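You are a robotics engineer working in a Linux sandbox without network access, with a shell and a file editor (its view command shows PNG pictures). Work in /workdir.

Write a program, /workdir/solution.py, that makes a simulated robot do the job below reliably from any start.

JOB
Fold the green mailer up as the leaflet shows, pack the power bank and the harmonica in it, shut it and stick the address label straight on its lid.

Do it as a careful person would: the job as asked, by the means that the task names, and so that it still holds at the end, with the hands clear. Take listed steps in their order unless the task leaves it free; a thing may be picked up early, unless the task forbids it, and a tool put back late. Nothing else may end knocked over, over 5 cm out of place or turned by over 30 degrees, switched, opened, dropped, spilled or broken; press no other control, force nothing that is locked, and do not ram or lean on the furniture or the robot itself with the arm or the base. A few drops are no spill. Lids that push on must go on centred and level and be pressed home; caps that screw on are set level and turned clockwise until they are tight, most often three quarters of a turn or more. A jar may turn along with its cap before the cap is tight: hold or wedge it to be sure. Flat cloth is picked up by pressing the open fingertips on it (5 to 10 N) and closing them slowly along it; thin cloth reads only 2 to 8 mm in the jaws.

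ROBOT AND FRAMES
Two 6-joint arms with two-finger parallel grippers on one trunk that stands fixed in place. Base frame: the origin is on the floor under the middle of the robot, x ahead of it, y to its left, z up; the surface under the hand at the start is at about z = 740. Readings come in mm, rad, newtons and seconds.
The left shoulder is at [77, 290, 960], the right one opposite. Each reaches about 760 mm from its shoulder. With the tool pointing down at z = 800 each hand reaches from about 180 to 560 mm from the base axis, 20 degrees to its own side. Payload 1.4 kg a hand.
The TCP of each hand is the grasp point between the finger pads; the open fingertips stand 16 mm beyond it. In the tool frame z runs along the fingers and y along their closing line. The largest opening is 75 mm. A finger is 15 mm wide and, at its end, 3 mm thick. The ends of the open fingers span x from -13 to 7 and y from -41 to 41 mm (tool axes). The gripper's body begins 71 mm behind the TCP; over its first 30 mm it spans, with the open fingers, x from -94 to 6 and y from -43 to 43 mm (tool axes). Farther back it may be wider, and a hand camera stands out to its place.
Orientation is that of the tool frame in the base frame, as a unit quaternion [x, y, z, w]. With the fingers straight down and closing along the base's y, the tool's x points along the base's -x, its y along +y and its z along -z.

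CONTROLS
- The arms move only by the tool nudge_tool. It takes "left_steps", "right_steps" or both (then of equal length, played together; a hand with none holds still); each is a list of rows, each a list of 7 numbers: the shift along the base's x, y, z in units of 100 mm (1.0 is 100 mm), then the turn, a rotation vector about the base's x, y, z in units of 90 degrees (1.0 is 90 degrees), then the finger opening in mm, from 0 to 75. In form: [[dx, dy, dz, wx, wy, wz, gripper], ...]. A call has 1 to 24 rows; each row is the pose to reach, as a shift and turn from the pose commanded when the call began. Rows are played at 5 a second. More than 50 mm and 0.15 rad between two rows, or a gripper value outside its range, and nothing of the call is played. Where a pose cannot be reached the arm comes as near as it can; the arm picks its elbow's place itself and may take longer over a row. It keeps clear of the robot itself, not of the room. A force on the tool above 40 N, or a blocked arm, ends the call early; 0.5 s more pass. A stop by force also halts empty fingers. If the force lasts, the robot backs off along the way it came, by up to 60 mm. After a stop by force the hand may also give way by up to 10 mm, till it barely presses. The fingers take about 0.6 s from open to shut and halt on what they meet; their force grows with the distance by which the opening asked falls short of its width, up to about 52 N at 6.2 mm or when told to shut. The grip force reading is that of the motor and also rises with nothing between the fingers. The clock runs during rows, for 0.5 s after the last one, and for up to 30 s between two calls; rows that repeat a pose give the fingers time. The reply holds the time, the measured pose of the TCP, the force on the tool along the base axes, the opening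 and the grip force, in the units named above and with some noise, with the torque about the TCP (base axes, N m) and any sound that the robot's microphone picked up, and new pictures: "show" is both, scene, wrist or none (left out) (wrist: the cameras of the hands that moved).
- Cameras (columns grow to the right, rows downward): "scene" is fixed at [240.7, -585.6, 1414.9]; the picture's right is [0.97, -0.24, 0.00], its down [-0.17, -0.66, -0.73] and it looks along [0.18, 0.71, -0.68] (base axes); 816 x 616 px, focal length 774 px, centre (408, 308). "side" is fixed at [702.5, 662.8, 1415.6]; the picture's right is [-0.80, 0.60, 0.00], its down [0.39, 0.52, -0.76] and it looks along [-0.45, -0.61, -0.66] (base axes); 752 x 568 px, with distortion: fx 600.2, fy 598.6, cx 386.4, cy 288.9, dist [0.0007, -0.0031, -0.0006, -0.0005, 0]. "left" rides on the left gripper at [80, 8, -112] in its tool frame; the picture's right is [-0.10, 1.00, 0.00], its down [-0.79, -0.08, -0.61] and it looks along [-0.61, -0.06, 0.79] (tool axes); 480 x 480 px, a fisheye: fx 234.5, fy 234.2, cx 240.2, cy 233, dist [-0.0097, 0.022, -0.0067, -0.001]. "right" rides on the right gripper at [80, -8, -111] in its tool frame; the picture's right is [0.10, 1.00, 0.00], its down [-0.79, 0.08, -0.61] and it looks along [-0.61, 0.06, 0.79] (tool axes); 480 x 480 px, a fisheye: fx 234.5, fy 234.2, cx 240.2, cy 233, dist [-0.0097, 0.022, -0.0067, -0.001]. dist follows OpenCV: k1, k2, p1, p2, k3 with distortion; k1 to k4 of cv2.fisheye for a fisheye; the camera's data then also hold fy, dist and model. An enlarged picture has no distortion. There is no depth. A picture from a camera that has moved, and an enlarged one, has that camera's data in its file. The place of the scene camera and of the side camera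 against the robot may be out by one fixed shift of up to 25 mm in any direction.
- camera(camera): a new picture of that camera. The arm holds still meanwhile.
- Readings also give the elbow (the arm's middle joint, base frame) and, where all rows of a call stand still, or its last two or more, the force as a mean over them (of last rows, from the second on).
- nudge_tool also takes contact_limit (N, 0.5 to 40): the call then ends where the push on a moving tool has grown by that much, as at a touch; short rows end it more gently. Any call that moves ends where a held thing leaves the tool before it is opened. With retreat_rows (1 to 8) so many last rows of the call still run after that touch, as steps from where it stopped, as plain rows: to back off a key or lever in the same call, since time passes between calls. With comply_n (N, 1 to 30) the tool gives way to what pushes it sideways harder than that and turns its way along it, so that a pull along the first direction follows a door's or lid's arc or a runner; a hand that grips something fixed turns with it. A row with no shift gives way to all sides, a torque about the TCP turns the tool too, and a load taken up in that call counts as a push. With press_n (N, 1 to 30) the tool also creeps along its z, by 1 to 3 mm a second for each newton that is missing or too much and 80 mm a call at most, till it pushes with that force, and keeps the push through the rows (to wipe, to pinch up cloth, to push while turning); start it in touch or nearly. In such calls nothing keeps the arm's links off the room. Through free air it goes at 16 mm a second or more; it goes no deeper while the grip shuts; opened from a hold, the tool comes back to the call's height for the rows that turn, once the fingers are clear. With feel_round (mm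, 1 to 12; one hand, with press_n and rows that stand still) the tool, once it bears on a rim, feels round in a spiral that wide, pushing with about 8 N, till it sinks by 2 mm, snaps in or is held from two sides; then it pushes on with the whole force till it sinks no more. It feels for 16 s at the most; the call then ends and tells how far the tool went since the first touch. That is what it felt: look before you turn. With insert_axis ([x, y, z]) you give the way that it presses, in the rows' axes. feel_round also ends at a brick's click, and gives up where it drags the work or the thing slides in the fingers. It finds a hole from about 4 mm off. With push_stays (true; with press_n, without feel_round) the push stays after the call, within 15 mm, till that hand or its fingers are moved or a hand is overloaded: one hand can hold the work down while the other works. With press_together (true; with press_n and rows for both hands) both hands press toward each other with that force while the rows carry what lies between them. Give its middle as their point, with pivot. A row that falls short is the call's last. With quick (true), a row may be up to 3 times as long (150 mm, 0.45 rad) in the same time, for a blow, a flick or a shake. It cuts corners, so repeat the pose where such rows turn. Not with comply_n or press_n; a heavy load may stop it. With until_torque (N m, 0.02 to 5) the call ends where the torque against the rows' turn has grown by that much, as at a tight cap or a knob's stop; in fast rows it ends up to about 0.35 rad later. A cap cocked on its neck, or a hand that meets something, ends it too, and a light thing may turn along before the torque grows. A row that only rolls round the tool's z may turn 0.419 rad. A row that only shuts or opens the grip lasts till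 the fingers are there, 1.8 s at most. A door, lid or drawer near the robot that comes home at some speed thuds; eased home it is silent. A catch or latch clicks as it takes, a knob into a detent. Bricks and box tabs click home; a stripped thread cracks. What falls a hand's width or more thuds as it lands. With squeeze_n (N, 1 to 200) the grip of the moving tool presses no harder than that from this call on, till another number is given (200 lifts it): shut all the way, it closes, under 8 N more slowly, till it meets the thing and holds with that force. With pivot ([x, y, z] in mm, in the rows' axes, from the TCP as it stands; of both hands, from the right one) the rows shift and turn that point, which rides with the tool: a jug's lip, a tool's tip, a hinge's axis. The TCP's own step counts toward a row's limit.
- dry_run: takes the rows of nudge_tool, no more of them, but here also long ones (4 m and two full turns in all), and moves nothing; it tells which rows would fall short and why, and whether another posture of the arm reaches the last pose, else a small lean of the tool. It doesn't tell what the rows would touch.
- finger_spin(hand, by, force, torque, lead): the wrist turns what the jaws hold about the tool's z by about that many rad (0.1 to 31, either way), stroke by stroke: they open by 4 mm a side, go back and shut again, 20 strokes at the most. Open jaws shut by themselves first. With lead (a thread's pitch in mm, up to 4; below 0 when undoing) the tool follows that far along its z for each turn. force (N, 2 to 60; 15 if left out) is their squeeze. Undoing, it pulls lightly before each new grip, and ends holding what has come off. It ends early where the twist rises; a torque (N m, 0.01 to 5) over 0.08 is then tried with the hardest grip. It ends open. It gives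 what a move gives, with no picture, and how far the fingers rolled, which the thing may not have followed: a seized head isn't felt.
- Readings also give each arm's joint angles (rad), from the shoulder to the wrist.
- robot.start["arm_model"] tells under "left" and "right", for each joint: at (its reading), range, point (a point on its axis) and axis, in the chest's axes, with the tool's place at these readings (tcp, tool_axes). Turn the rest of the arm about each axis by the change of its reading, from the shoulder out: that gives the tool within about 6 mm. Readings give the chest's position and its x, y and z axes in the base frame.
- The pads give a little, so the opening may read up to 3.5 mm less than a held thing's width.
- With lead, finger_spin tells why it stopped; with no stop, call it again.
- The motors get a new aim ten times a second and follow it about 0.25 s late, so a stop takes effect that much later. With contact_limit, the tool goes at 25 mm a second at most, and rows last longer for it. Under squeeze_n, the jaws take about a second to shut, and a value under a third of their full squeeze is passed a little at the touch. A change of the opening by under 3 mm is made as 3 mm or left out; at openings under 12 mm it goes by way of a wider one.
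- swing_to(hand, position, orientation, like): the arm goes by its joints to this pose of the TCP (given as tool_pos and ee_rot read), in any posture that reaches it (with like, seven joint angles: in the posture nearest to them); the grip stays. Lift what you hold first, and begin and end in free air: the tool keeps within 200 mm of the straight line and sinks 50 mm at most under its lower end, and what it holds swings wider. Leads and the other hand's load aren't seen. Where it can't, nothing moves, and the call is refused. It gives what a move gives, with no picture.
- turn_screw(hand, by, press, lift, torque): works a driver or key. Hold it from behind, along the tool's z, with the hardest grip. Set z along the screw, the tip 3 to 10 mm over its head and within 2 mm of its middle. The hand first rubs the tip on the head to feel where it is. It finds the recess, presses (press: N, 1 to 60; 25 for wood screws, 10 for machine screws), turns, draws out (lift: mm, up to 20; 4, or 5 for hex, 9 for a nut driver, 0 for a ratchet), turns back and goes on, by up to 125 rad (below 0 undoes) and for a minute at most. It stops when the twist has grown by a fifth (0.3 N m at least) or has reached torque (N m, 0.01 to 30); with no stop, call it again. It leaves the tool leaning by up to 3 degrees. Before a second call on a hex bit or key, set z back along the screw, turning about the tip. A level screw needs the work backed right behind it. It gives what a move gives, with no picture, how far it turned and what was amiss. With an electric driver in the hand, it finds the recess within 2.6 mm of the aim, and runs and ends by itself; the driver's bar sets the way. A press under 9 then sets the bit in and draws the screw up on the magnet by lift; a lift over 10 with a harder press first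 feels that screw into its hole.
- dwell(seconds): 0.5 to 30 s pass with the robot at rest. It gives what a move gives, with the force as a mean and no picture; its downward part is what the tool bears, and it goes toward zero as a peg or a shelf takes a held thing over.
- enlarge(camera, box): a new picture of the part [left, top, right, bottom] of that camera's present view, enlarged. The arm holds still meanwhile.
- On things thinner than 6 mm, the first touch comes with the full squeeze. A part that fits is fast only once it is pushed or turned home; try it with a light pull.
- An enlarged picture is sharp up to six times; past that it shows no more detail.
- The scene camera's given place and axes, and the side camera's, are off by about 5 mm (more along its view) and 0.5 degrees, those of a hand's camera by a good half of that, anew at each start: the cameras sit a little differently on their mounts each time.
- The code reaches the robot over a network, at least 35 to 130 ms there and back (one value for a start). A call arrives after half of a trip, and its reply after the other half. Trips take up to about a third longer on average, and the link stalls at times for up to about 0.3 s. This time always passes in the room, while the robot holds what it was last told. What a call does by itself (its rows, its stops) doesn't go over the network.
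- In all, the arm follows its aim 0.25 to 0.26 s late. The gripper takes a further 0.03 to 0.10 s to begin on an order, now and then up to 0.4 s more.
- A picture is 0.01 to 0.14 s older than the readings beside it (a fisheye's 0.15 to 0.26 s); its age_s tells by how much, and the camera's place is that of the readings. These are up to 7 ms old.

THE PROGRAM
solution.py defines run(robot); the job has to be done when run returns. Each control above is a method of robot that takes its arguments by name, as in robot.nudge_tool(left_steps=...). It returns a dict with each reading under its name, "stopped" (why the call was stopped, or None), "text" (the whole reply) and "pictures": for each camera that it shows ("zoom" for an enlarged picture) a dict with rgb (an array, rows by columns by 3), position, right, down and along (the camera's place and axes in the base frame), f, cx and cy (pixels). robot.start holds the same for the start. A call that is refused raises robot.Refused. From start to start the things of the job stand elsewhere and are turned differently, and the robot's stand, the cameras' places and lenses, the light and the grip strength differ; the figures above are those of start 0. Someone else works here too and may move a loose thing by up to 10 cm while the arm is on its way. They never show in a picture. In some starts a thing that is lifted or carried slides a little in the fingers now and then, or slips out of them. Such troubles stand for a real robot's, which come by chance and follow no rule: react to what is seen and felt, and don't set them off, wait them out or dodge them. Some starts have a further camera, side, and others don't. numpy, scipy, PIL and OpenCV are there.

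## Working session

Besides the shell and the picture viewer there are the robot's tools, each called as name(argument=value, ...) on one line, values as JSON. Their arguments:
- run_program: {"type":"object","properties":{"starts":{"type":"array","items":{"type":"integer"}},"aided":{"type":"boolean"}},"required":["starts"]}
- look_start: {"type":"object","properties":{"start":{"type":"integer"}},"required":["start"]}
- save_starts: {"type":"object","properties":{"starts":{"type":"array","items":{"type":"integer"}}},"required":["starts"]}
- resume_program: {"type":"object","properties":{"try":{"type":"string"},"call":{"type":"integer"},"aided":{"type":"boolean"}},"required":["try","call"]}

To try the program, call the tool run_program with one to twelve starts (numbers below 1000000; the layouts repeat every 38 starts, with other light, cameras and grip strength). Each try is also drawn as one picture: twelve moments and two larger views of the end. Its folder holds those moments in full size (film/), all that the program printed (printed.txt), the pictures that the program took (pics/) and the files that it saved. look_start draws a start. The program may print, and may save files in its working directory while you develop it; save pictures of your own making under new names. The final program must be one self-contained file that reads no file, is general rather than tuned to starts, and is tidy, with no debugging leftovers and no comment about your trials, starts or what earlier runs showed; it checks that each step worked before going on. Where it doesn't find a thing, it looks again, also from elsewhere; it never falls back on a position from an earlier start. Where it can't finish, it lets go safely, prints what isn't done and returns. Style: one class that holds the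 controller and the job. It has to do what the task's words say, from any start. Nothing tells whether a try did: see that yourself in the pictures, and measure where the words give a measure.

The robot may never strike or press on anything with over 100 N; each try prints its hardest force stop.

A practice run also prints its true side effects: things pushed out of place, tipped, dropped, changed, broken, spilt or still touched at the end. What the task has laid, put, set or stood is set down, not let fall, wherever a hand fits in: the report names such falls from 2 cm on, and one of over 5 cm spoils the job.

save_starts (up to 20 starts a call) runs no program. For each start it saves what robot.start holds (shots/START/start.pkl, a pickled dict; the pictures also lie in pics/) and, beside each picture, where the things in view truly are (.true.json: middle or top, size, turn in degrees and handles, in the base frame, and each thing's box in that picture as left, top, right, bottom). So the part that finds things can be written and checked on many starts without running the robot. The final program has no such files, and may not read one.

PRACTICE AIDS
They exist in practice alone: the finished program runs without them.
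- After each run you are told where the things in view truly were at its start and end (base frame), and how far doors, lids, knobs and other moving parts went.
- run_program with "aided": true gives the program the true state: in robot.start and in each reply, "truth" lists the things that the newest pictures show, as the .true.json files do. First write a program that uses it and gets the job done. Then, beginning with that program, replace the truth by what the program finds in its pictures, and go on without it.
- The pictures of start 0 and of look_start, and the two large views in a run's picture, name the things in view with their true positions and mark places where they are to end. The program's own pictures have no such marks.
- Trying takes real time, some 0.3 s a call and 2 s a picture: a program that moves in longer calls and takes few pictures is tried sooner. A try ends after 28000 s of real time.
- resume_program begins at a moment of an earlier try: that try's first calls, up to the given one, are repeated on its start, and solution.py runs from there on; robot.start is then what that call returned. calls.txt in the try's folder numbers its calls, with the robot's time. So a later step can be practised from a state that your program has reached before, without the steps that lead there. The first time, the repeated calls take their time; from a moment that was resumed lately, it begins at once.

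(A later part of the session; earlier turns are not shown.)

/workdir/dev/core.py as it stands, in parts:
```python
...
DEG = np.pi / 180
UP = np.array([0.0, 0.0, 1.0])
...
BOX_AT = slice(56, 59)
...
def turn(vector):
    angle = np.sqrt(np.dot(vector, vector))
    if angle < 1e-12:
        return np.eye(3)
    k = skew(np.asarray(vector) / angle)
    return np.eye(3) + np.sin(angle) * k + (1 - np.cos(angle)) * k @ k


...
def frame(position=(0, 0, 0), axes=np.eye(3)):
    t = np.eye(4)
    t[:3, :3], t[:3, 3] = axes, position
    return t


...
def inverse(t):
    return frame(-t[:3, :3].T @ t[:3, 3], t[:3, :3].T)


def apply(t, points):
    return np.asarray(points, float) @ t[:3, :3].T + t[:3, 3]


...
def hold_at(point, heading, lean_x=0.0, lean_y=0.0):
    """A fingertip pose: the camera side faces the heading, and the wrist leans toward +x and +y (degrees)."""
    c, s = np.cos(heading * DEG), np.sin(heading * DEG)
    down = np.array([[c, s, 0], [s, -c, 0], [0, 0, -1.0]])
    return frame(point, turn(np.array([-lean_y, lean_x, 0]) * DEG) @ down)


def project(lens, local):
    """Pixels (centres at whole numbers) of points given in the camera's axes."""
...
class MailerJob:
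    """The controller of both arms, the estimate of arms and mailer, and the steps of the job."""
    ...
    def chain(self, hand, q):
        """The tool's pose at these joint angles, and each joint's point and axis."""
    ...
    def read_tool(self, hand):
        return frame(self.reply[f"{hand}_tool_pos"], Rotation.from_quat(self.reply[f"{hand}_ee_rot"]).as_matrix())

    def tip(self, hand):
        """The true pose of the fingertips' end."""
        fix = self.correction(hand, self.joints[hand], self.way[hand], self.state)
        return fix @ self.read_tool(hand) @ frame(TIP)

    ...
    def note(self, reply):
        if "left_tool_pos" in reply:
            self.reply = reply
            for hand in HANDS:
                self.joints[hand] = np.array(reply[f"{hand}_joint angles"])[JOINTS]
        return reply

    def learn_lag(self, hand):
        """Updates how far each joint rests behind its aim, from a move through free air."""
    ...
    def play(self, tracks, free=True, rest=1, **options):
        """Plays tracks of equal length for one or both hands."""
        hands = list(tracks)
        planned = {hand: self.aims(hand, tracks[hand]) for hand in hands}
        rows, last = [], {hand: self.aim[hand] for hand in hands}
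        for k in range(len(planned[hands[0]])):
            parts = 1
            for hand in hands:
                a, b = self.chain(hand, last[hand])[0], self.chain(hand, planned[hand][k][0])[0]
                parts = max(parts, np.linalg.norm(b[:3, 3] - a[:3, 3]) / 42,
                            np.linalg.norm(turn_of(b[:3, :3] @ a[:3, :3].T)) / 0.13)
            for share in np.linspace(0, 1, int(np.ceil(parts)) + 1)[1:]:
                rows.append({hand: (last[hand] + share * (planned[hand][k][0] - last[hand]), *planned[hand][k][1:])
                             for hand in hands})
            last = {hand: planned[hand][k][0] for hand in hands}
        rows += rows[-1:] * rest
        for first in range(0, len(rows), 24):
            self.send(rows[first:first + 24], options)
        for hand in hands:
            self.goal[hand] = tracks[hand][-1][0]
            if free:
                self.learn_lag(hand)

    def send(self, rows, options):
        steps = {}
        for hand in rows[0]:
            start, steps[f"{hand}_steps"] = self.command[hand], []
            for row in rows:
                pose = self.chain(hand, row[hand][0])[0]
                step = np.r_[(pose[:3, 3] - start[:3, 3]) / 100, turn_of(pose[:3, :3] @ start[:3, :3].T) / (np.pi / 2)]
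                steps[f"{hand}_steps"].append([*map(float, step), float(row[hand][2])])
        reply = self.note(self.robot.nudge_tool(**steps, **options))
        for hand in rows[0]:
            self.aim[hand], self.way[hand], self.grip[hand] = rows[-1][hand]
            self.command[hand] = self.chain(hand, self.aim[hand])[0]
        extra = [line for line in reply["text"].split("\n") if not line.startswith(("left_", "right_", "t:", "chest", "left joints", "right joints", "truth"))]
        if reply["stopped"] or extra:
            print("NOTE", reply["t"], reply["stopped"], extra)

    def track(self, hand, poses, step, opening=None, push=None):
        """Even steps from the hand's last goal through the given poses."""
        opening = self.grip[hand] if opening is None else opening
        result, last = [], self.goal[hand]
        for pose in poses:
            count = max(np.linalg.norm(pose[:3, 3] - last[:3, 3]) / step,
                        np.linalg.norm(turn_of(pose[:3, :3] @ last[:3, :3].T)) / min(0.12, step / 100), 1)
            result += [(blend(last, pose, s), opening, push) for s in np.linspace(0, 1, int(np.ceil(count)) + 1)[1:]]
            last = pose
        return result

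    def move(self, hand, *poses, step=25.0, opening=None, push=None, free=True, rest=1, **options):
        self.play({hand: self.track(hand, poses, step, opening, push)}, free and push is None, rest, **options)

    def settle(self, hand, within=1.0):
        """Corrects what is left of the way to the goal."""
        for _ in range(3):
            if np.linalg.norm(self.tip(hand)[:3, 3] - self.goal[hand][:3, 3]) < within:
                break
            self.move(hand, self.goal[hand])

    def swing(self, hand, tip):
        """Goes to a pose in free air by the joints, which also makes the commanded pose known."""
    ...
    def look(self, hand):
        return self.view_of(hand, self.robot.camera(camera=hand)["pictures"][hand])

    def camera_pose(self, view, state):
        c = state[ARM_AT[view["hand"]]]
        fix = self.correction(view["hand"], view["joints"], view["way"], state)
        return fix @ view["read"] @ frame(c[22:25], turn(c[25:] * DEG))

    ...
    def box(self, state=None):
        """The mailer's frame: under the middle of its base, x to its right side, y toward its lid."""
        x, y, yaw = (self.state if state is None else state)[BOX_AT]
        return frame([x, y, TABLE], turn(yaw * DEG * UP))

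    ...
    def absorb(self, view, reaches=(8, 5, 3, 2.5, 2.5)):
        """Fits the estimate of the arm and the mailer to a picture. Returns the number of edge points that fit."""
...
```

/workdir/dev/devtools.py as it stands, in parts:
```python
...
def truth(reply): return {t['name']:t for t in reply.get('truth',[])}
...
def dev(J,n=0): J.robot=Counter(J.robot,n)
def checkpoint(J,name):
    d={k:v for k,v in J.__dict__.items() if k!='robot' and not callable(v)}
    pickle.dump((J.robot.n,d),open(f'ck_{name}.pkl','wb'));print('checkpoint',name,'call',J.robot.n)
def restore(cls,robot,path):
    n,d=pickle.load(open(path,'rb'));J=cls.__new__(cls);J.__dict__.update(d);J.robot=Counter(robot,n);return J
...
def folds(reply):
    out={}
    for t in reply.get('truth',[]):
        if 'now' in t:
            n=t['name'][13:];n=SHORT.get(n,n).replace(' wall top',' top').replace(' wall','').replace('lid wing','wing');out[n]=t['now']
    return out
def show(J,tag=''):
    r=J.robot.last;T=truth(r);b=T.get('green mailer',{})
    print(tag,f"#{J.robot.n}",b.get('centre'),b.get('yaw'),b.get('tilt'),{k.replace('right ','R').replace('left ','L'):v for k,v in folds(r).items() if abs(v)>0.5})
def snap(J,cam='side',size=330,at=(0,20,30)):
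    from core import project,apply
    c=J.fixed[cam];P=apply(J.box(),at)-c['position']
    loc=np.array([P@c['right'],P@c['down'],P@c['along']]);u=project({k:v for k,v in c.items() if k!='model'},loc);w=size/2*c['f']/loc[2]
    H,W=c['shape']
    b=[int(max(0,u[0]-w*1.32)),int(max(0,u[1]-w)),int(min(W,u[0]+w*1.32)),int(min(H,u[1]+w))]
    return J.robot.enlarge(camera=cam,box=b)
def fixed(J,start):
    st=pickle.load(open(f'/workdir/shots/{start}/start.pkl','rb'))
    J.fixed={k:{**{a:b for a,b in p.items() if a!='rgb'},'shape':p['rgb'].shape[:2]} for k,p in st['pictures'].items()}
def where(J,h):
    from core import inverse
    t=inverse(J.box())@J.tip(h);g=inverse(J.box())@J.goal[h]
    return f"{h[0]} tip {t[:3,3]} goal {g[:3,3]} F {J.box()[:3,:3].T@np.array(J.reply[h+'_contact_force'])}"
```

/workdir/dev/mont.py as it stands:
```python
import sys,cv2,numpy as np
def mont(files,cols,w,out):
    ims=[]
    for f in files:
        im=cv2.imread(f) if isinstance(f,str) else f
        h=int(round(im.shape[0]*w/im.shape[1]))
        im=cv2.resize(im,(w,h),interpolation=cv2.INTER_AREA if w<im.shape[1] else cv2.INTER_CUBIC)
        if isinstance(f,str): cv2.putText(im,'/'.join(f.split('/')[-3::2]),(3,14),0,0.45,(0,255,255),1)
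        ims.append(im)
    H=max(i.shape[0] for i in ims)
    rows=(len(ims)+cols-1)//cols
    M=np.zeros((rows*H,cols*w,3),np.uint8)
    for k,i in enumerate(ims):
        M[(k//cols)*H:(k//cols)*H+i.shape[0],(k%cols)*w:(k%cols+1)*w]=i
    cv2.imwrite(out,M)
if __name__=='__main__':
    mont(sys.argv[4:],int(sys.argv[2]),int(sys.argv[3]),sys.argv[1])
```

View /workdir/view/a.png

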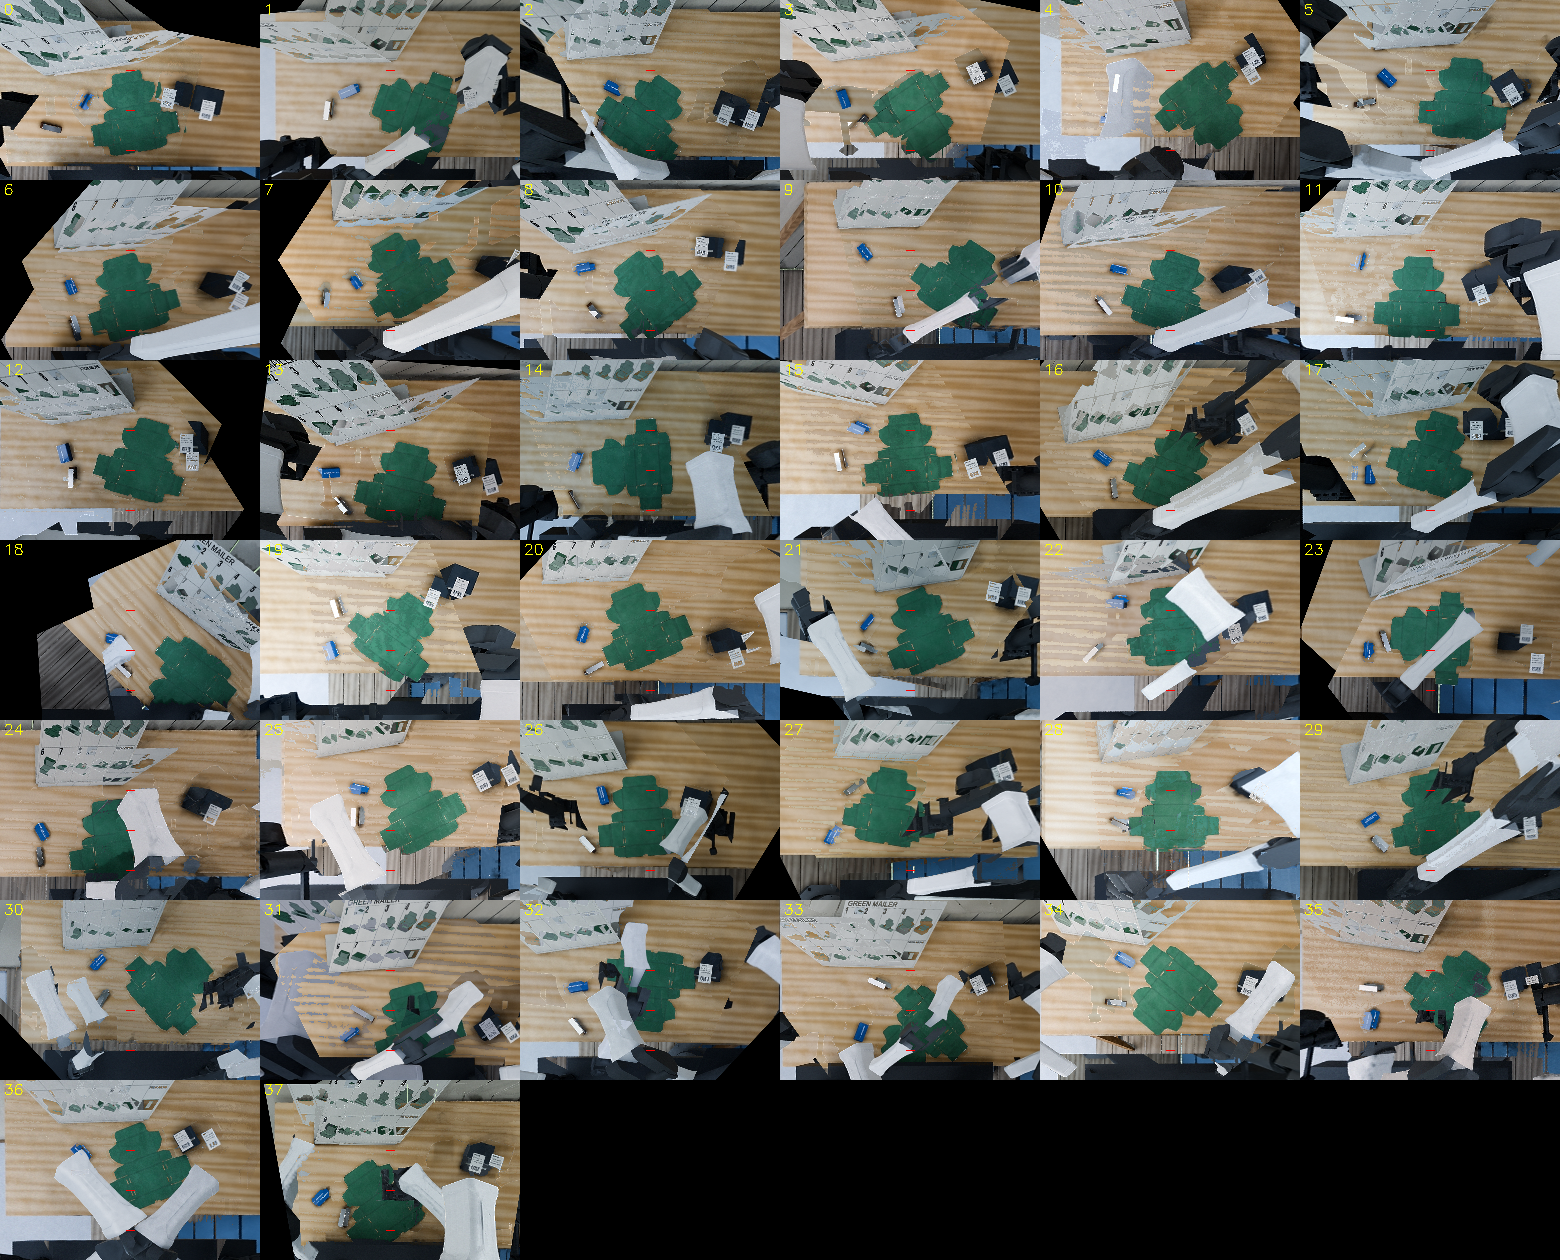

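```bash
cd /workdir; cat > solution.py <<'E'
import sys,pickle,copy
sys.path.insert(0,'/workdir/dev')
from core import *
from devtools import *
def run(robot):
    J=MailerJob(robot);dev(J);fixed(J,29)
    b=truth(robot.start)['green mailer'];J.state[BOX_AT]=[*b['centre'][:2],b['yaw']]
    J.spread[56:59,56:59]=np.diag([.1,.1,.01])
    park={'left':hold_at([280,330,950],170),'right':hold_at([280,-330,950],-170)}
    for h,s in(('left',1),('right',-1)):
        J.swing(h,park[h])
    for h,s in(('right',-1),('left',1)):
        for k,(x,y,z,hd,lx,ly,g) in enumerate([(400,60,880,170,0,0,75),(450,40,800,110,-20,10,75),(380,-20,790,200,-10,25,75),(520,20,800,150,-30,10,40),(330,100,790,90,10,-10,0),(350,120,800,200,10,0,0),(430,-60,790,130,-25,25,75)]):
            try: J.move(h,hold_at([x,s*y,z],s*hd,lx,s*ly),opening=g,rest=2)
            except Unfinished as e: print(e);continue
            v=J.look(h);p0=J.tip(h)
            n=J.absorb(v,(30,20,12,8,5,3,2.5,2.5) if k==0 else (10,6,3,2.5))
            print(h,n,'corr',J.tip(h)[:3,3]-p0[:3,3])
        J.move(h,hold_at([380,s*100,900],s*170),park[h])
    checkpoint(J,'cal')
    # drag to canonical
    h='left';B=J.box();G=frame([410,10,740],turn(-90*DEG*UP))
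    H=lambda z:hold_at([0,0,z],-90,-15*0,0)
    J.move(h,B@H(60),B@H(12),opening=70);J.move(h,B@H(3),step=4,push=-6*UP);print(where(J,h));show(J)
    J.move(h,G@H(3),step=4,push=-6*UP);print(where(J,h));show(J)
    J.move(h,G@H(50),step=10,rest=2);show(J)
    J.spread[56:59,56:59]+=np.diag([10,10,5])**2;J.state[BOX_AT]=[410,10,-90]
    print(J.absorb(J.look(h),(20,12,8,5,3,2.5)),J.state[BOX_AT])
    checkpoint(J,'can')
E
```

```text
(no output)
```

run_program(starts=[29], aided=true)

```text
start 29: the program ran to its end; ended at 78 s after 37 calls; force stops 0; side effects: none; picture: runs/011_start29/film.png
truly, at the start (base frame, mm): green mailer middle [404.0, -6.0, 741.0], turned -78.0 degrees; power bank middle [446.0, 327.0, 749.0], turned -57.0 degrees; green mailer inside top [408.0, -6.0, 743.0], turned -78.0 degrees; harmonica middle [325.0, 286.0, 749.0], turned -133.0 degrees; address label middle [359.0, -351.0, 815.0], turned -85.0 degrees; green mailer right front ear middle [345.0, -148.0, 741.0], turned to -0.0 degrees (shut 90.0, open 0.0); green mailer left inner wall middle [364.0, 186.0, 741.0], turned to 0.0 degrees (shut 90.0, open 0.0); green mailer left wall top middle [370.0, 155.0, 741.0], turned to 0.0 degrees (shut 90.0, open 0.0); green mailer front wall middle [318.0, -24.0, 741.0], turned to 0.0 degrees (shut 90.0, open 0.0); green mailer left outer wall middle [377.0, 123.0, 741.0], turned to -0.0 degrees (shut 90.0, open 0.0); green mailer right outer wall middle [431.0, -136.0, 741.0], turned to -0.0 degrees (shut 90.0, open 0.0); green mailer right wall top middle [438.0, -168.0, 741.0], turned to 0.0 degrees (shut 90.0, open 0.0); green mailer left back ear middle [463.0, 135.0, 741.0], turned to 0.0 degrees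 (shut 90.0, open 0.0); green mailer right inner wall middle [445.0, -199.0, 741.0], turned to 0.0 degrees (shut 90.0, open 0.0); green mailer left front ear middle [293.0, 99.0, 741.0], turned to -0.0 degrees (shut 90.0, open 0.0); green mailer right back ear middle [515.0, -112.0, 741.0], turned to 0.0 degrees (shut 90.0, open 0.0)
truly, at the end (base frame, mm): green mailer middle [406.0, -3.0, 742.0], turned -78.0 degrees; power bank middle [446.0, 327.0, 749.0], turned -57.0 degrees; green mailer inside top [410.0, -2.0, 743.0], turned -78.0 degrees; harmonica middle [325.0, 286.0, 749.0], turned -133.0 degrees; address label middle [359.0, -351.0, 815.0], turned -85.0 degrees; green mailer back wall middle [492.0, 14.0, 742.0], turned to -0.0 degrees (shut 90.0, open 0.0); green mailer front wall middle [320.0, -21.0, 742.0], turned to 0.0 degrees (shut 90.0, open 0.0); green mailer left outer wall middle [379.0, 127.0, 742.0], turned to 0.0 degrees (shut 90.0, open 0.0); green mailer left back ear middle [465.0, 138.0, 742.0], turned to 0.0 degrees (shut 90.0, open 0.0); green mailer left front ear middle [295.0, 103.0, 742.0], turned to 0.0 degrees (shut 90.0, open 0.0); green mailer right outer wall middle [432.0, -133.0, 742.0], turned to 0.0 degrees (shut 90.0, open 0.0); green mailer left wall top middle [373.0, 158.0, 742.0], turned to -0.0 degrees (shut 90.0, open 0.0); green mailer right back ear middle [516.0, -109.0, 742.0], turned to 0.0 degrees (shut 90.0, open 0.0); green mailer right front ear middle [346.0, -144.0, 742.0], turned to 0.0 degrees (shut 90.0, open 0.0); green mailer lid middle [577.0, 32.0, 742.0], turned to -0.0 degrees (shut 90.0, open 0.0); green mailer right wall top middle [439.0, -165.0, 742.0], turned to -0.0 degrees (shut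 90.0, open 0.0)
truly, parts that move: green mailer right front ear turns from 90 (shut) to 0 (open) degrees: -0 at the start, -0 to -0 on the way, 0 at the end; green mailer left inner wall turns from 90 (shut) to 0 (open) degrees: 0 at the start, 0 to 0 on the way, 0 at the end; green mailer left wall top turns from 90 (shut) to 0 (open) degrees: 0 at the start, 0 to 0 on the way, -0 at the end; green mailer front wall turns from 90 (shut) to 0 (open) degrees: 0 at the start, 0 to 0 on the way, 0 at the end; green mailer left outer wall turns from 90 (shut) to 0 (open) degrees: -0 at the start, -0 to -0 on the way, 0 at the end; green mailer right outer wall turns from 90 (shut) to 0 (open) degrees: -0 at the start, -0 to -0 on the way, 0 at the end; green mailer right wall top turns from 90 (shut) to 0 (open) degrees: 0 at the start, 0 to 0 on the way, -0 at the end; green mailer left back ear turns from 90 (shut) to 0 (open) degrees: 0 at the start, 0 to 0 on the way, 0 at the end
right 130 corr [-4.0  0.8  3.9]
right 105 corr [ 2.5 -4.0 -1.9]
right 110 corr [-1.9  1.7 -1.6]
right 66 corr [ 0.4  1.6 -1.5]
right 71 corr [-0.0  0.9 -0.4]
right 106 corr [ 0.8 -0.5 -0.2]
right 90 corr [ 0.3 -0.0 -0.2]
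left 107 corr [-1.9 -2.1 -0.4]
left 78 corr [ 0.8  0.9 -0.6]
left 82 corr [-0.7 -0.1  0.5]
left 63 corr [0.4 0.1 0.2]
left 74 corr [-0.9  0.0  0.8]
left 88 corr [0.1 0.4 0.2]
left 66 corr [ 0.4  0.1 -0.3]
checkpoint cal call 32
l tip [-0.9  1.3  4.1] goal [0.0 0.0 3.0] F [-0.8 -0.3 10.5]
 #34 [404.0, -6.0, 741.0] -78.0 0 {}
l tip [-6.8  0.1  4.4] goal [-14.4   9.2   3.0] F [ -6.5 -10.3   7.3]
 #35 [405.0, -4.0, 741.0] -78.0 0 {}
 #36 [406.0, -3.0, 742.0] -78.0 0 {}
81 [404.5  -2.2 -78.1]
checkpoint can call 37
```

```bash
cd /workdir; cat > solution.py <<'E'
import sys,pickle,copy
sys.path.insert(0,'/workdir/dev')
from core import *
from devtools import *
def run(robot):
    J=restore(MailerJob,robot,'/workdir/runs/011_start29/ck_can.pkl')
    B=J.box();P=lambda *a,**k:B@hold_at(*a,**k);R=B[:3,:3]
    H=lambda z:P([-20,0,z],180,-30,0)
    J.move('left',H(40),H(10),opening=70);J.move('left',H(3),step=4,push=-15*UP);print(where(J,'left'))
    checkpoint(J,'hold')
    W=lambda x,z,l=25:P([x,0,z],-90,l,0)
    J.move('right',W(238,150),W(238,30),opening=0);J.move('right',W(238,8),step=8);J.settle('right')
    J.move('right',W(236,0),W(226,0),step=3,push=-1*UP);print(where(J,'right'))
    f=5
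    J.move('right',W(226,0),push=R@[-f,0,0]);print(where(J,'right'));show(J)
    snap(J,size=100,at=(226,0,10))
    last=0
    for a in(3,6,10,15,25,40,60):
        tr=[(W(103.3+123*np.cos(t*DEG),123*np.sin(t*DEG),25-t*.5),0,R@[-f*np.cos(t*DEG),0,-f*np.sin(t*DEG)]) for t in np.arange(last,a+.1,1 if a<16 else 2.5)[1:]]
        J.play({'right':tr},False);last=a
        print(a,where(J,'right'));show(J)
    snap(J)
    t=inverse(B)@J.tip('right')
    J.move('right',W(t[0,3]+15,t[2,3]+25,0),step=8,rest=3);show(J,'released')
    robot.dwell(seconds=5);J.robot.n+=1
    J.move('right',J.goal['right']);show(J,'later')
    checkpoint(J,'a')
E
```

```text
(no output)
```

resume_program(try="runs/011_start29", call=37, aided=true)

```text
start 29: the program ran to its end; ended at 115 s after 20 calls; force stops 0; side effects: parcel is still touched; picture: runs/012_start29/film.png
truly, at the start (base frame, mm): green mailer middle [404.0, -6.0, 741.0], turned -78.0 degrees; power bank middle [446.0, 327.0, 749.0], turned -57.0 degrees; green mailer inside top [408.0, -6.0, 743.0], turned -78.0 degrees; harmonica middle [325.0, 286.0, 749.0], turned -133.0 degrees; address label middle [359.0, -351.0, 815.0], turned -85.0 degrees; green mailer right front ear middle [345.0, -148.0, 741.0], turned to -0.0 degrees (shut 90.0, open 0.0); green mailer left inner wall middle [364.0, 186.0, 741.0], turned to 0.0 degrees (shut 90.0, open 0.0); green mailer left wall top middle [370.0, 155.0, 741.0], turned to 0.0 degrees (shut 90.0, open 0.0); green mailer front wall middle [318.0, -24.0, 741.0], turned to 0.0 degrees (shut 90.0, open 0.0); green mailer left outer wall middle [377.0, 123.0, 741.0], turned to -0.0 degrees (shut 90.0, open 0.0); green mailer right outer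 wall middle [431.0, -136.0, 741.0], turned to -0.0 degrees (shut 90.0, open 0.0); green mailer right wall top middle [438.0, -168.0, 741.0], turned to 0.0 degrees (shut 90.0, open 0.0); green mailer left back ear middle [463.0, 135.0, 741.0], turned to 0.0 degrees (shut 90.0, open 0.0); green mailer right inner wall middle [445.0, -199.0, 741.0], turned to 0.0 degrees (shut 90.0, open 0.0); green mailer left front ear middle [293.0, 99.0, 741.0], turned to -0.0 degrees (shut 90.0, open 0.0); green mailer right back ear middle [515.0, -112.0, 741.0], turned to 0.0 degrees (shut 90.0, open 0.0)
truly, at the end (base frame, mm): green mailer middle [406.0, -3.0, 741.0], turned -78.0 degrees; power bank middle [446.0, 327.0, 749.0], turned -57.0 degrees; green mailer inside top [410.0, -3.0, 743.0], turned -78.0 degrees; harmonica middle [325.0, 286.0, 749.0], turned -133.0 degrees; address label middle [359.0, -351.0, 815.0], turned -85.0 degrees; green mailer front wall middle [320.0, -21.0, 742.0], turned to 0.0 degrees (shut 90.0, open 0.0); green mailer back wall middle [492.0, 14.0, 741.0], turned to -0.0 degrees (shut 90.0, open 0.0); green mailer left outer wall middle [379.0, 126.0, 742.0], turned to 0.0 degrees (shut 90.0, open 0.0); green mailer left front ear middle [295.0, 103.0, 742.0], turned to 0.0 degrees (shut 90.0, open 0.0); green mailer left back ear middle [465.0, 137.0, 742.0], turned to 0.0 degrees (shut 90.0, open 0.0); green mailer right wall top middle [439.0, -165.0, 742.0], turned to -0.0 degrees (shut 90.0, open 0.0); green mailer left wall top middle [373.0, 158.0, 742.0], turned to -0.0 degrees (shut 90.0, open 0.0); green mailer right outer wall middle [432.0, -133.0, 741.0], turned to 0.0 degrees (shut 90.0, open 0.0); green mailer right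 inner wall middle [445.0, -196.0, 742.0], turned to 0.0 degrees (shut 90.0, open 0.0); green mailer right back ear middle [516.0, -109.0, 742.0], turned to 0.0 degrees (shut 90.0, open 0.0); green mailer right front ear middle [346.0, -144.0, 742.0], turned to 0.0 degrees (shut 90.0, open 0.0)
truly, parts that move: green mailer right front ear turns from 90 (shut) to 0 (open) degrees: -0 at the start, -0 to -0 on the way, 0 at the end; green mailer left inner wall turns from 90 (shut) to 0 (open) degrees: 0 at the start, 0 to 0 on the way, -0 at the end; green mailer left wall top turns from 90 (shut) to 0 (open) degrees: 0 at the start, 0 to 0 on the way, -0 at the end; green mailer front wall turns from 90 (shut) to 0 (open) degrees: 0 at the start, 0 to 0 on the way, 0 at the end; green mailer left outer wall turns from 90 (shut) to 0 (open) degrees: -0 at the start, -0 to -0 on the way, 0 at the end; green mailer right outer wall turns from 90 (shut) to 0 (open) degrees: -0 at the start, -0 to -0 on the way, 0 at the end; green mailer right wall top turns from 90 (shut) to 0 (open) degrees: 0 at the start, 0 to 0 on the way, -0 at the end; green mailer left back ear turns from 90 (shut) to 0 (open) degrees: 0 at the start, 0 to 0 on the way, 0 at the end
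l tip [-25.3  -1.8   3.7] goal [-20.0   0.0   3.0] F [-0.4  2.6 22.1]
checkpoint hold call 39
r tip [232.4   0.9   0.6] goal [226.0   0.0   0.0] F [ 5.9  9.1 -0.4]
r tip [226.5   0.3   2.0] goal [226.0   0.0   0.0] F [ 4.1 -5.5  4.2]
 #45 [406.0, -3.0, 741.0] -78.0 0 {}
3 r tip [225.8   0.3   1.7] goal [226.1   0.0   6.4] F [ 8.0  8.6 -4.0]
 #47 [406.0, -3.0, 741.0] -78.0 0 {}
6 r tip [203.7  -7.3   9.8] goal [225.6   0.0  12.9] F [ 2.7 10.1 -3.5]
 #48 [406.0, -3.0, 741.0] -78.0 0 {}
10 r tip [199.1  -8.3  19.1] goal [224.4   0.0  21.4] F [ 2.1  5.5 -4.1]
 #49 [406.0, -3.0, 741.0] -78.0 0 {}
15 r tip [196.9  -6.5  28.1] goal [222.1   0.0  31.8] F [ 2.7  7.7 -4.1]
 #50 [406.0, -3.0, 741.0] -78.0 0 {}
25 r tip [191.0  -1.8  48.4] goal [214.8   0.0  52.0] F [ 1.3  2.0 -3.8]
 #51 [406.0, -3.0, 741.0] -78.0 0 {}
40 r tip [176.0  -2.7  69.3] goal [197.5   0.0  79.1] F [ 1.7  0.4 -4.2]
 #52 [406.0, -3.0, 741.0] -78.0 0 {}
60 r tip [148.3   1.3  95.0] goal [164.8   0.0 106.5] F [  2.5 -10.9  -0.8]
 #53 [406.0, -3.0, 741.0] -78.0 0 {}
released #55 [406.0, -3.0, 741.0] -78.0 0 {}
later #57 [406.0, -3.0, 741.0] -78.0 0 {}
checkpoint a call 57
```

```bash
cd /workdir; ls runs/012_start29/pics | tail; python3 dev/mont.py view/a.png 2 600 runs/012_start29/pics/*zoom.png
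```

```text
048_left.json
048_left.png
060_zoom.json
060_zoom.png
070_zoom.json
070_zoom.png
```

View /workdir/view/a.png

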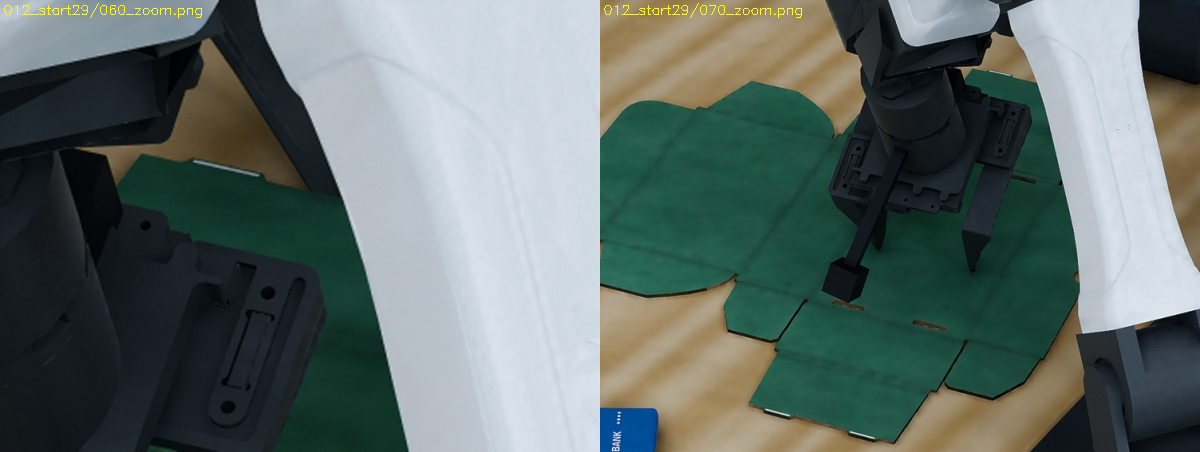

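```bash
cd /workdir; cat >> dev/devtools.py <<'E'
def handsnap(J,h,point,size=50):
    from core import project,apply,inverse
    if h not in J.mount:
        v=J.look(h);J.mount[h]=(inverse(J.read_tool(h))@v['read'],v['lens'])
    m,lens=J.mount[h]
    cam=J.camera_pose(dict(hand=h,joints=J.joints[h],way=J.way[h],read=J.read_tool(h)@m),J.state)
    loc=apply(inverse(cam),point);u=project(lens,loc);w=size/2*lens['f']/np.linalg.norm(loc)
    return J.robot.enlarge(camera=h,box=[int(max(0,u[0]-w)),int(max(0,u[1]-w)),int(min(480,u[0]+w)),int(min(480,u[1]+w))])
def F3(J,names):
    f=folds(J.reply);return ' '.join(f"{f.get(n,np.nan):.1f}" for n in names)
E
cat > solution.py <<'E'
import sys,pickle,copy
sys.path.insert(0,'/workdir/dev')
from core import *
from devtools import *
def run(robot):
    J=restore(MailerJob,robot,'/workdir/runs/012_start29/ck_hold.pkl')
    B=J.box();P=lambda *a,**k:B@hold_at(*a,**k);R=B[:3,:3];N=['right outer','right top','right inner']
    J.move('right',P([238,0,150],-90,25,0))
    for op,lean,f in((0,0,6),(50,15,6),(0,-12,6),(50,35,6),(50,8,10)):
        print('variant',op,lean,f)
        W=lambda x,z:P([x,0,z],-90,lean,0)@frame([0,-op/2,0])
        if op:print((inverse(B)@W(0,0))[:3,3])
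        J.move('right',W(238,30),opening=op);J.move('right',W(238,8),step=8);J.settle('right')
        def w():
            t=inverse(B)@J.tip('right')@frame([0,op/2,0]);return t[:3,3]
        J.move('right',W(236,0),W(226,0),step=3,push=-2*UP)
        J.move('right',W(226,0),push=R@[-f,0,-2],rest=2);print(w())
        handsnap(J,'right',apply(B,[226,0,3]),40)
        last=0;ok=True
        for a in(2,4,7,10):
            tr=[(W(103.3+123*np.cos(t*DEG),123*np.sin(t*DEG)),op,R@[-f*np.cos(t*DEG),0,-f*np.sin(t*DEG)]) for t in np.arange(last,a+.1,1)[1:]]
            J.play({'right':tr},False);last=a
            print(a,w(),F3(J,N))
            if w()[0]<215:ok=False;break
        if ok:handsnap(J,'right',apply(B,w()),40)
        J.move('right',W(240,w()[2]+15),step=8);show(J,'released')
E
```

```text
(no output)
```

resume_program(try="runs/012_start29", call=39, aided=true)

```text
start 29: the program ran to its end; ended at 165 s after 62 calls; force stops 1, the hardest at 40 N; side effects: parcel is still touched; picture: runs/013_start29/film.png
truly, at the start (base frame, mm): green mailer middle [404.0, -6.0, 741.0], turned -78.0 degrees; power bank middle [446.0, 327.0, 749.0], turned -57.0 degrees; green mailer inside top [408.0, -6.0, 743.0], turned -78.0 degrees; harmonica middle [325.0, 286.0, 749.0], turned -133.0 degrees; address label middle [359.0, -351.0, 815.0], turned -85.0 degrees; green mailer right front ear middle [345.0, -148.0, 741.0], turned to -0.0 degrees (shut 90.0, open 0.0); green mailer left inner wall middle [364.0, 186.0, 741.0], turned to 0.0 degrees (shut 90.0, open 0.0); green mailer left wall top middle [370.0, 155.0, 741.0], turned to 0.0 degrees (shut 90.0, open 0.0); green mailer front wall middle [318.0, -24.0, 741.0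], turned to 0.0 degrees (shut 90.0, open 0.0); green mailer left outer wall middle [377.0, 123.0, 741.0], turned to -0.0 degrees (shut 90.0, open 0.0); green mailer right outer wall middle [431.0, -136.0, 741.0], turned to -0.0 degrees (shut 90.0, open 0.0); green mailer right wall top middle [438.0, -168.0, 741.0], turned to 0.0 degrees (shut 90.0, open 0.0); green mailer left back ear middle [463.0, 135.0, 741.0], turned to 0.0 degrees (shut 90.0, open 0.0); green mailer right inner wall middle [445.0, -199.0, 741.0], turned to 0.0 degrees (shut 90.0, open 0.0); green mailer left front ear middle [293.0, 99.0, 741.0], turned to -0.0 degrees (shut 90.0, open 0.0); green mailer right back ear middle [515.0, -112.0, 741.0], turned to 0.0 degrees (shut 90.0, open 0.0)
truly, at the end (base frame, mm): green mailer middle [406.0, -4.0, 742.0], turned -78.0 degrees; power bank middle [446.0, 327.0, 749.0], turned -57.0 degrees; green mailer inside top [410.0, -3.0, 743.0], turned -78.0 degrees; harmonica middle [325.0, 286.0, 749.0], turned -133.0 degrees; address label middle [359.0, -351.0, 815.0], turned -85.0 degrees; label feeder middle [400.0, -347.0, 777.0], turned -85.0 degrees; green mailer front wall middle [320.0, -21.0, 742.0], turned to 0.0 degrees (shut 90.0, open 0.0); green mailer back wall middle [492.0, 14.0, 742.0], turned to -0.0 degrees (shut 90.0, open 0.0); green mailer right inner wall middle [445.0, -196.0, 742.0], turned to 0.4 degrees (shut 90.0, open 0.0); green mailer left outer wall middle [379.0, 126.0, 742.0], turned to 0.0 degrees (shut 90.0, open 0.0); green mailer right wall top middle [439.0, -165.0, 742.0], turned to 0.2 degrees (shut 90.0, open 0.0); green mailer left front ear middle [295.0, 102.0, 742.0], turned to 0.0 degrees (shut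 90.0, open 0.0); green mailer left back ear middle [465.0, 137.0, 742.0], turned to 0.0 degrees (shut 90.0, open 0.0); green mailer left wall top middle [373.0, 158.0, 742.0], turned to -0.0 degrees (shut 90.0, open 0.0); green mailer right outer wall middle [433.0, -133.0, 742.0], turned to -0.0 degrees (shut 90.0, open 0.0); green mailer left inner wall middle [366.0, 189.0, 742.0], turned to -0.0 degrees (shut 90.0, open 0.0)
truly, parts that move: green mailer right front ear turns from 90 (shut) to 0 (open) degrees: -0 at the start, -0 to -0 on the way, 0 at the end; green mailer left inner wall turns from 90 (shut) to 0 (open) degrees: 0 at the start, 0 to 0 on the way, -0 at the end; green mailer left wall top turns from 90 (shut) to 0 (open) degrees: 0 at the start, 0 to 0 on the way, -0 at the end; green mailer front wall turns from 90 (shut) to 0 (open) degrees: 0 at the start, 0 to 0 on the way, 0 at the end; green mailer left outer wall turns from 90 (shut) to 0 (open) degrees: -0 at the start, -0 to -0 on the way, 0 at the end; green mailer right outer wall turns from 90 (shut) to 0 (open) degrees: -0 at the start, -0 to 3.6 on the way, -0 at the end; green mailer right wall top turns from 90 (shut) to 0 (open) degrees: 0 at the start, 0 to 6.7 on the way, 0.2 at the end; green mailer left back ear turns from 90 (shut) to 0 (open) degrees: 0 at the start, 0 to 0 on the way, 0 at the end
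variant 0 0 6
[226.9   0.5   0.2]
2 [225.3   0.3   2.1] 0.4 0.3 0.3
4 [224.7   0.2   3.9] 0.9 0.6 0.5
7 [224.5   0.6  12.0] 1.9 3.5 3.4
10 [224.1   0.6  18.8] 3.6 5.3 4.9
released #53 [406.0, -3.0, 741.0] -78.0 0 {'Rinner': 0.6}
variant 50 15 6
[24.1  0.0 -6.5]
[233.3   0.2  12.2]
2 [193.9   0.6  19.7] -0.0 0.4 0.6
released #63 [406.0, -3.0, 741.0] -78.0 0 {'Rinner': 0.6}
variant 0 -12 6
[227.6   0.3   0.7]
2 [226.4  -0.4   2.7] 0.1 1.4 1.4
4 [226.2  -0.5   6.7] 0.4 2.9 2.9
7 [225.3  -0.2  15.3] 2.1 5.5 5.4
10 [223.8  -0.1  20.0] 3.3 6.6 6.4
released #77 [406.0, -3.0, 741.0] -78.0 0 {}
variant 50 35 6
[ 20.5   0.0 -14.3]
[238.3   3.5  28.6]
NOTE 143.8 stopped in row 4 (right hand): the force on the tool passed its limit at 40 N (the readings are from after the stop); the commanded pose is now the measured one ['stops so far: 1, the hardest at 40 N', 'stopped in row 4 (right hand): the force on the tool passed its limit at 40 N (the readings are from after the stop); the commanded pose is now the measured one']
2 [220.9   0.2  31.8] -0.0 0.2 0.4
NOTE 145.2 None ['stops so far: 1, the hardest at 40 N']
4 [226.2   5.6  31.2] -0.0 0.2 0.4
NOTE 147.0 None ['stops so far: 1, the hardest at 40 N']
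7 [226.3   6.0  31.5] 0.0 0.2 0.4
NOTE 148.6 None ['stops so far: 1, the hardest at 40 N']
10 [226.7   4.4  31.6] 0.0 0.2 0.4
NOTE 150.7 None ['stops so far: 1, the hardest at 40 N']
released #91 [406.0, -4.0, 742.0] -78.0 0 {}
variant 50 8 10
[24.8  0.0 -3.5]
NOTE 152.3 None ['stops so far: 1, the hardest at 40 N']
NOTE 153.8 None ['stops so far: 1, the hardest at 40 N']
NOTE 155.0 None ['stops so far: 1, the hardest at 40 N']
NOTE 156.2 None ['stops so far: 1, the hardest at 40 N']
NOTE 157.2 None ['stops so far: 1, the hardest at 40 N']
NOTE 159.8 None ['stops so far: 1, the hardest at 40 N']
NOTE 161.4 None ['stops so far: 1, the hardest at 40 N']
[230.8   0.4   7.6]
NOTE 162.8 None ['stops so far: 1, the hardest at 40 N']
2 [186.6  -2.5  18.9] 0.0 0.2 0.4
NOTE 165.2 None ['stops so far: 1, the hardest at 40 N']
released #101 [406.0, -4.0, 742.0] -78.0 0 {}
```

```bash
cd /workdir; python3 - <<'E'
s=open('dev/core.py').read()
a=s.index('        reply = self.note(self.robot.nudge_tool(**steps, **options))');b=s.index('    def track(self')
s=s[:a]+'''        reply = self.note(self.robot.nudge_tool(**steps, **options))
        for hand in rows[0]:
            self.aim[hand], self.way[hand], self.grip[hand] = rows[-1][hand]
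            self.command[hand] = self.chain(hand, self.aim[hand])[0]
        if reply["stopped"] or "out of reach" in reply["text"]:
            print("NOTE", reply["t"], [line[:150] for line in reply["text"].split("\\n") if "row" in line])
            for hand in rows[0]:
                self.command[hand], self.aim[hand] = self.read_tool(hand), self.joints[hand]
                self.goal[hand] = self.tip(hand)
            return False
        return True

'''+s[b:]
s=s.replace('''            self.send(rows[first:first + 24], options)
''','''            if not self.send(rows[first:first + 24], options):
                return False
''').replace('''                self.learn_lag(hand)

''','''                self.learn_lag(hand)
        return True

''').replace("        self.play({hand: self.track(hand, poses","        return self.play({hand: self.track(hand, poses")
open('dev/core.py','w').write(s)
E
cat > solution.py <<'E'
import sys,pickle,copy
sys.path.insert(0,'/workdir/dev')
from core import *
from devtools import *
def run(robot):
    J=restore(MailerJob,robot,'/workdir/runs/012_start29/ck_hold.pkl')
    B=J.box();P=lambda *a,**k:B@hold_at(*a,**k);R=B[:3,:3];N=['right outer','right top','right inner']
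    W=lambda x,z,l=-5:P([x,0,z],-90,l,0)
    w=lambda:(inverse(B)@J.tip('right'))[:3,3]
    J.move('right',W(238,150,10),W(238,30),opening=0);J.move('right',W(238,8),step=8);J.settle('right')
    f=6
    J.move('right',W(236,0),W(226,0),step=3,push=-2*UP)
    J.move('right',W(226,0),push=R@[-f,0,-2],rest=2);print(w())
    last=0
    for a in(10,20,30,45,60,75):
        tr=[(W(163+63*np.cos(t*DEG),63*np.sin(t*DEG),-5+t/4),0,R@[-f*np.cos(t*DEG),0,-f*np.sin(t*DEG)]) for t in np.arange(last,a+.1,2.5)[1:]]
        J.play({'right':tr},False);last=a
        print(a,w(),F3(J,N))
    handsnap(J,'right',apply(B,w()),100)
    J.move('right',W(w()[0]+25,w()[2]+10,10),step=5,rest=3);print('released',F3(J,N))
    J.move('right',W(250,60,20));print('released',F3(J,N))
    J.robot.dwell(seconds=10);J.move('right',J.goal['right']);print('later',F3(J,N))
    checkpoint(J,'a')
    # push the inner wall's outer face on an arc
    for top in(100,130,160):
        J.move('right',W(230,60,20),W(225,15,30),step=10)
        tr=[W(163+42*np.cos(t*DEG),42*np.sin(t*DEG)+3,30) for t in np.arange(30,top+1,10)]
        J.move('right',*tr,step=5,free=False);print(top,where(J,'right'),F3(J,N))
        J.move('right',W(w()[0]+25,w()[2]+30,30),W(230,80,30),step=8,rest=3);print('released',F3(J,N))
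    snap(J,'scene',200,(160,0,20))
    checkpoint(J,'b')
E
```

```text
(no output)
```

resume_program(try="runs/012_start29", call=39, aided=true)

```text
start 29: the program ran to its end; ended at 160 s after 31 calls; force stops 0; side effects: parcel is still touched; picture: runs/014_start29/film.png
truly, at the start (base frame, mm): green mailer middle [404.0, -6.0, 741.0], turned -78.0 degrees; power bank middle [446.0, 327.0, 749.0], turned -57.0 degrees; green mailer inside top [408.0, -6.0, 743.0], turned -78.0 degrees; harmonica middle [325.0, 286.0, 749.0], turned -133.0 degrees; address label middle [359.0, -351.0, 815.0], turned -85.0 degrees; green mailer right front ear middle [345.0, -148.0, 741.0], turned to -0.0 degrees (shut 90.0, open 0.0); green mailer left inner wall middle [364.0, 186.0, 741.0], turned to 0.0 degrees (shut 90.0, open 0.0); green mailer left wall top middle [370.0, 155.0, 741.0], turned to 0.0 degrees (shut 90.0, open 0.0); green mailer front wall middle [318.0, -24.0, 741.0], turned to 0.0 degrees (shut 90.0, open 0.0); green mailer left outer wall middle [377.0, 123.0, 741.0], turned to -0.0 degrees (shut 90.0, open 0.0); green mailer right outer wall middle [431.0, -136.0, 741.0], turned to -0.0 degrees (shut 90.0, open 0.0); green mailer right wall top middle [438.0, -168.0, 741.0], turned to 0.0 degrees (shut 90.0, open 0.0); green mailer left back ear middle [463.0, 135.0, 741.0], turned to 0.0 degrees (shut 90.0, open 0.0); green mailer right inner wall middle [445.0, -199.0, 741.0], turned to 0.0 degrees (shut 90.0, open 0.0); green mailer left front ear middle [293.0, 99.0, 741.0], turned to -0.0 degrees (shut 90.0, open 0.0); green mailer right back ear middle [515.0, -112.0, 741.0], turned to 0.0 degrees (shut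 90.0, open 0.0)
truly, at the end (base frame, mm): green mailer middle [406.0, -3.0, 741.0], turned -78.0 degrees; power bank middle [446.0, 327.0, 749.0], turned -57.0 degrees; green mailer inside top [410.0, -3.0, 743.0], turned -78.0 degrees; harmonica middle [325.0, 286.0, 749.0], turned -133.0 degrees; address label middle [359.0, -351.0, 815.0], turned -85.0 degrees; green mailer right inner wall middle [442.0, -181.0, 786.0], turned to 1.4 degrees (shut 90.0, open 0.0); green mailer front wall middle [320.0, -21.0, 742.0], turned to 0.0 degrees (shut 90.0, open 0.0); green mailer back wall middle [492.0, 14.0, 741.0], turned to -0.0 degrees (shut 90.0, open 0.0); green mailer right wall top middle [438.0, -161.0, 761.0], turned to 34.4 degrees (shut 90.0, open 0.0); green mailer left outer wall middle [379.0, 126.0, 742.0], turned to 0.0 degrees (shut 90.0, open 0.0); green mailer left front ear middle [295.0, 103.0, 742.0], turned to 0.0 degrees (shut 90.0, open 0.0); green mailer left back ear middle [465.0, 137.0, 742.0], turned to 0.0 degrees (shut 90.0, open 0.0); green mailer right outer wall middle [432.0, -132.0, 750.0], turned to 16.3 degrees (shut 90.0, open 0.0); label feeder middle [400.0, -347.0, 777.0], turned -85.0 degrees; green mailer left wall top middle [373.0, 158.0, 742.0], turned to -0.0 degrees (shut 90.0, open 0.0); green mailer right front ear middle [346.0, -144.0, 742.0], turned to 0.0 degrees (shut 90.0, open 0.0)
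truly, parts that move: green mailer right front ear turns from 90 (shut) to 0 (open) degrees: -0 at the start, -0 to -0 on the way, 0 at the end; green mailer left inner wall turns from 90 (shut) to 0 (open) degrees: 0 at the start, 0 to 0 on the way, -0 at the end; green mailer left wall top turns from 90 (shut) to 0 (open) degrees: 0 at the start, 0 to 0 on the way, -0 at the end; green mailer front wall turns from 90 (shut) to 0 (open) degrees: 0 at the start, 0 to 0 on the way, 0 at the end; green mailer left outer wall turns from 90 (shut) to 0 (open) degrees: -0 at the start, -0 to -0 on the way, 0 at the end; green mailer right outer wall turns from 90 (shut) to 0 (open) degrees: -0 at the start, -0 to 37.7 on the way, 16.3 at the end; green mailer right wall top turns from 90 (shut) to 0 (open) degrees: 0 at the start, 0 to 71.4 on the way, 34.4 at the end; green mailer left back ear turns from 90 (shut) to 0 (open) degrees: 0 at the start, 0 to 0 on the way, 0 at the end
[226.9   0.8   0.3]
10 [224.5   0.8   9.1] 1.1 3.0 2.9
20 [223.1   0.5  17.0] 3.3 4.8 4.4
30 [221.8   0.5  24.1] 4.9 6.6 6.2
45 [217.2   0.5  36.6] 6.8 11.3 10.7
60 [213.2   0.7  44.2] 5.0 19.9 14.7
75 [200.0   1.4  52.2] -0.0 42.9 14.7
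released 0.1 18.9 -0.0
released 0.1 18.9 -0.0
later 0.1 18.9 -0.0
checkpoint a call 58
100 r tip [167.9   1.2  43.1] goal [155.7   0.0  44.4] F [ 6.3 10.2 -2.4] 18.5 52.3 9.6
released 4.2 24.5 0.5
130 r tip [158.2   2.3  38.2] goal [136.0   0.0  35.2] F [9.4 2.7 7.0] 31.3 44.7 2.7
released 13.9 25.0 1.1
160 r tip [164.2   2.4  17.1] goal [123.5   0.0  17.4] F [12.5 -0.3  6.8] 8.5 71.4 2.8
released 16.3 34.4 1.4
checkpoint b call 70
```

```bash
cd /workdir
cat > solution.py <<'E'
import sys,pickle,copy
sys.path.insert(0,'/workdir/dev')
from core import *
from devtools import *
def run(robot):
    J=restore(MailerJob,robot,'/workdir/runs/011_start29/ck_can.pkl')
    B=J.box();P=lambda *a,**k:B@hold_at(*a,**k);R=B[:3,:3];N=['front']
    H=lambda z:P([-50,45,z],180,-35,0)
    J.move('left',H(40),H(10),opening=70);J.move('left',H(3),step=4,push=-20*UP)
    W=lambda y,z,l=0:P([55,y,z],0,10,l)
    w=lambda:(inverse(B)@J.tip('right'))[:3,3]
    J.move('right',W(-128,150),W(-128,30),opening=0);J.move('right',W(-128,8),step=8);J.settle('right')
    f=6
    J.move('right',W(-126,1),W(-118,1),step=3,push=-2*UP)
    J.move('right',W(-118,1),push=R@[0,f,-2],rest=2);print(w())
    last=0
    for a in(10,20,40,60):
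        tr=[(W(-58.9-59*np.cos(t*DEG),1+59*np.sin(t*DEG),-t/4),0,R@[0,f*np.cos(t*DEG),-f*np.sin(t*DEG)]) for t in np.arange(last,a+.1,2.5)[1:]]
        J.play({'right':tr},False);last=a
        print(a,w(),F3(J,N))
    J.move('right',W(w()[1]-25,w()[2]+10,-10),step=5,rest=3);J.move('right',W(-135,60,-10));print('released',F3(J,N));show(J)
    checkpoint(J,'a')
    A=lambda t,r=48:W(-58.9-r*np.cos(t*DEG)-4*np.sin(t*DEG),1.5+r*np.sin(t*DEG)-4*np.cos(t*DEG),-35)
    for top,wait in((90,0),(90,0),(90,10),(120,0),(150,0),(180,0),(180,10)):
        a0=folds(J.reply)['front']-12
        J.move('right',A(max(a0,20),80),A(max(a0,20)),step=15)
        J.move('right',*[A(t) for t in np.arange(max(a0,20),top+1,5)],step=5,free=False)
        for k in range(2):
            e=top-folds(J.reply)['front']
            if abs(e)>4:J.move('right',A(top),push=R@np.array([0,np.sin(top*DEG),np.cos(top*DEG)])*min(e/4,4)*(k+1))
        if wait:J.robot.dwell(seconds=wait)
        print(top,wait,where(J,'right'),F3(J,N))
        J.move('right',*[A(t) for t in np.arange(top,top*.4,-10)],A(top*.4,80),step=12,rest=2,free=False);print('released',F3(J,N))
    J.robot.dwell(seconds=20);J.move('right',J.goal['right']);show(J,'later')
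    checkpoint(J,'b')
E
```

```text
(no output)
```

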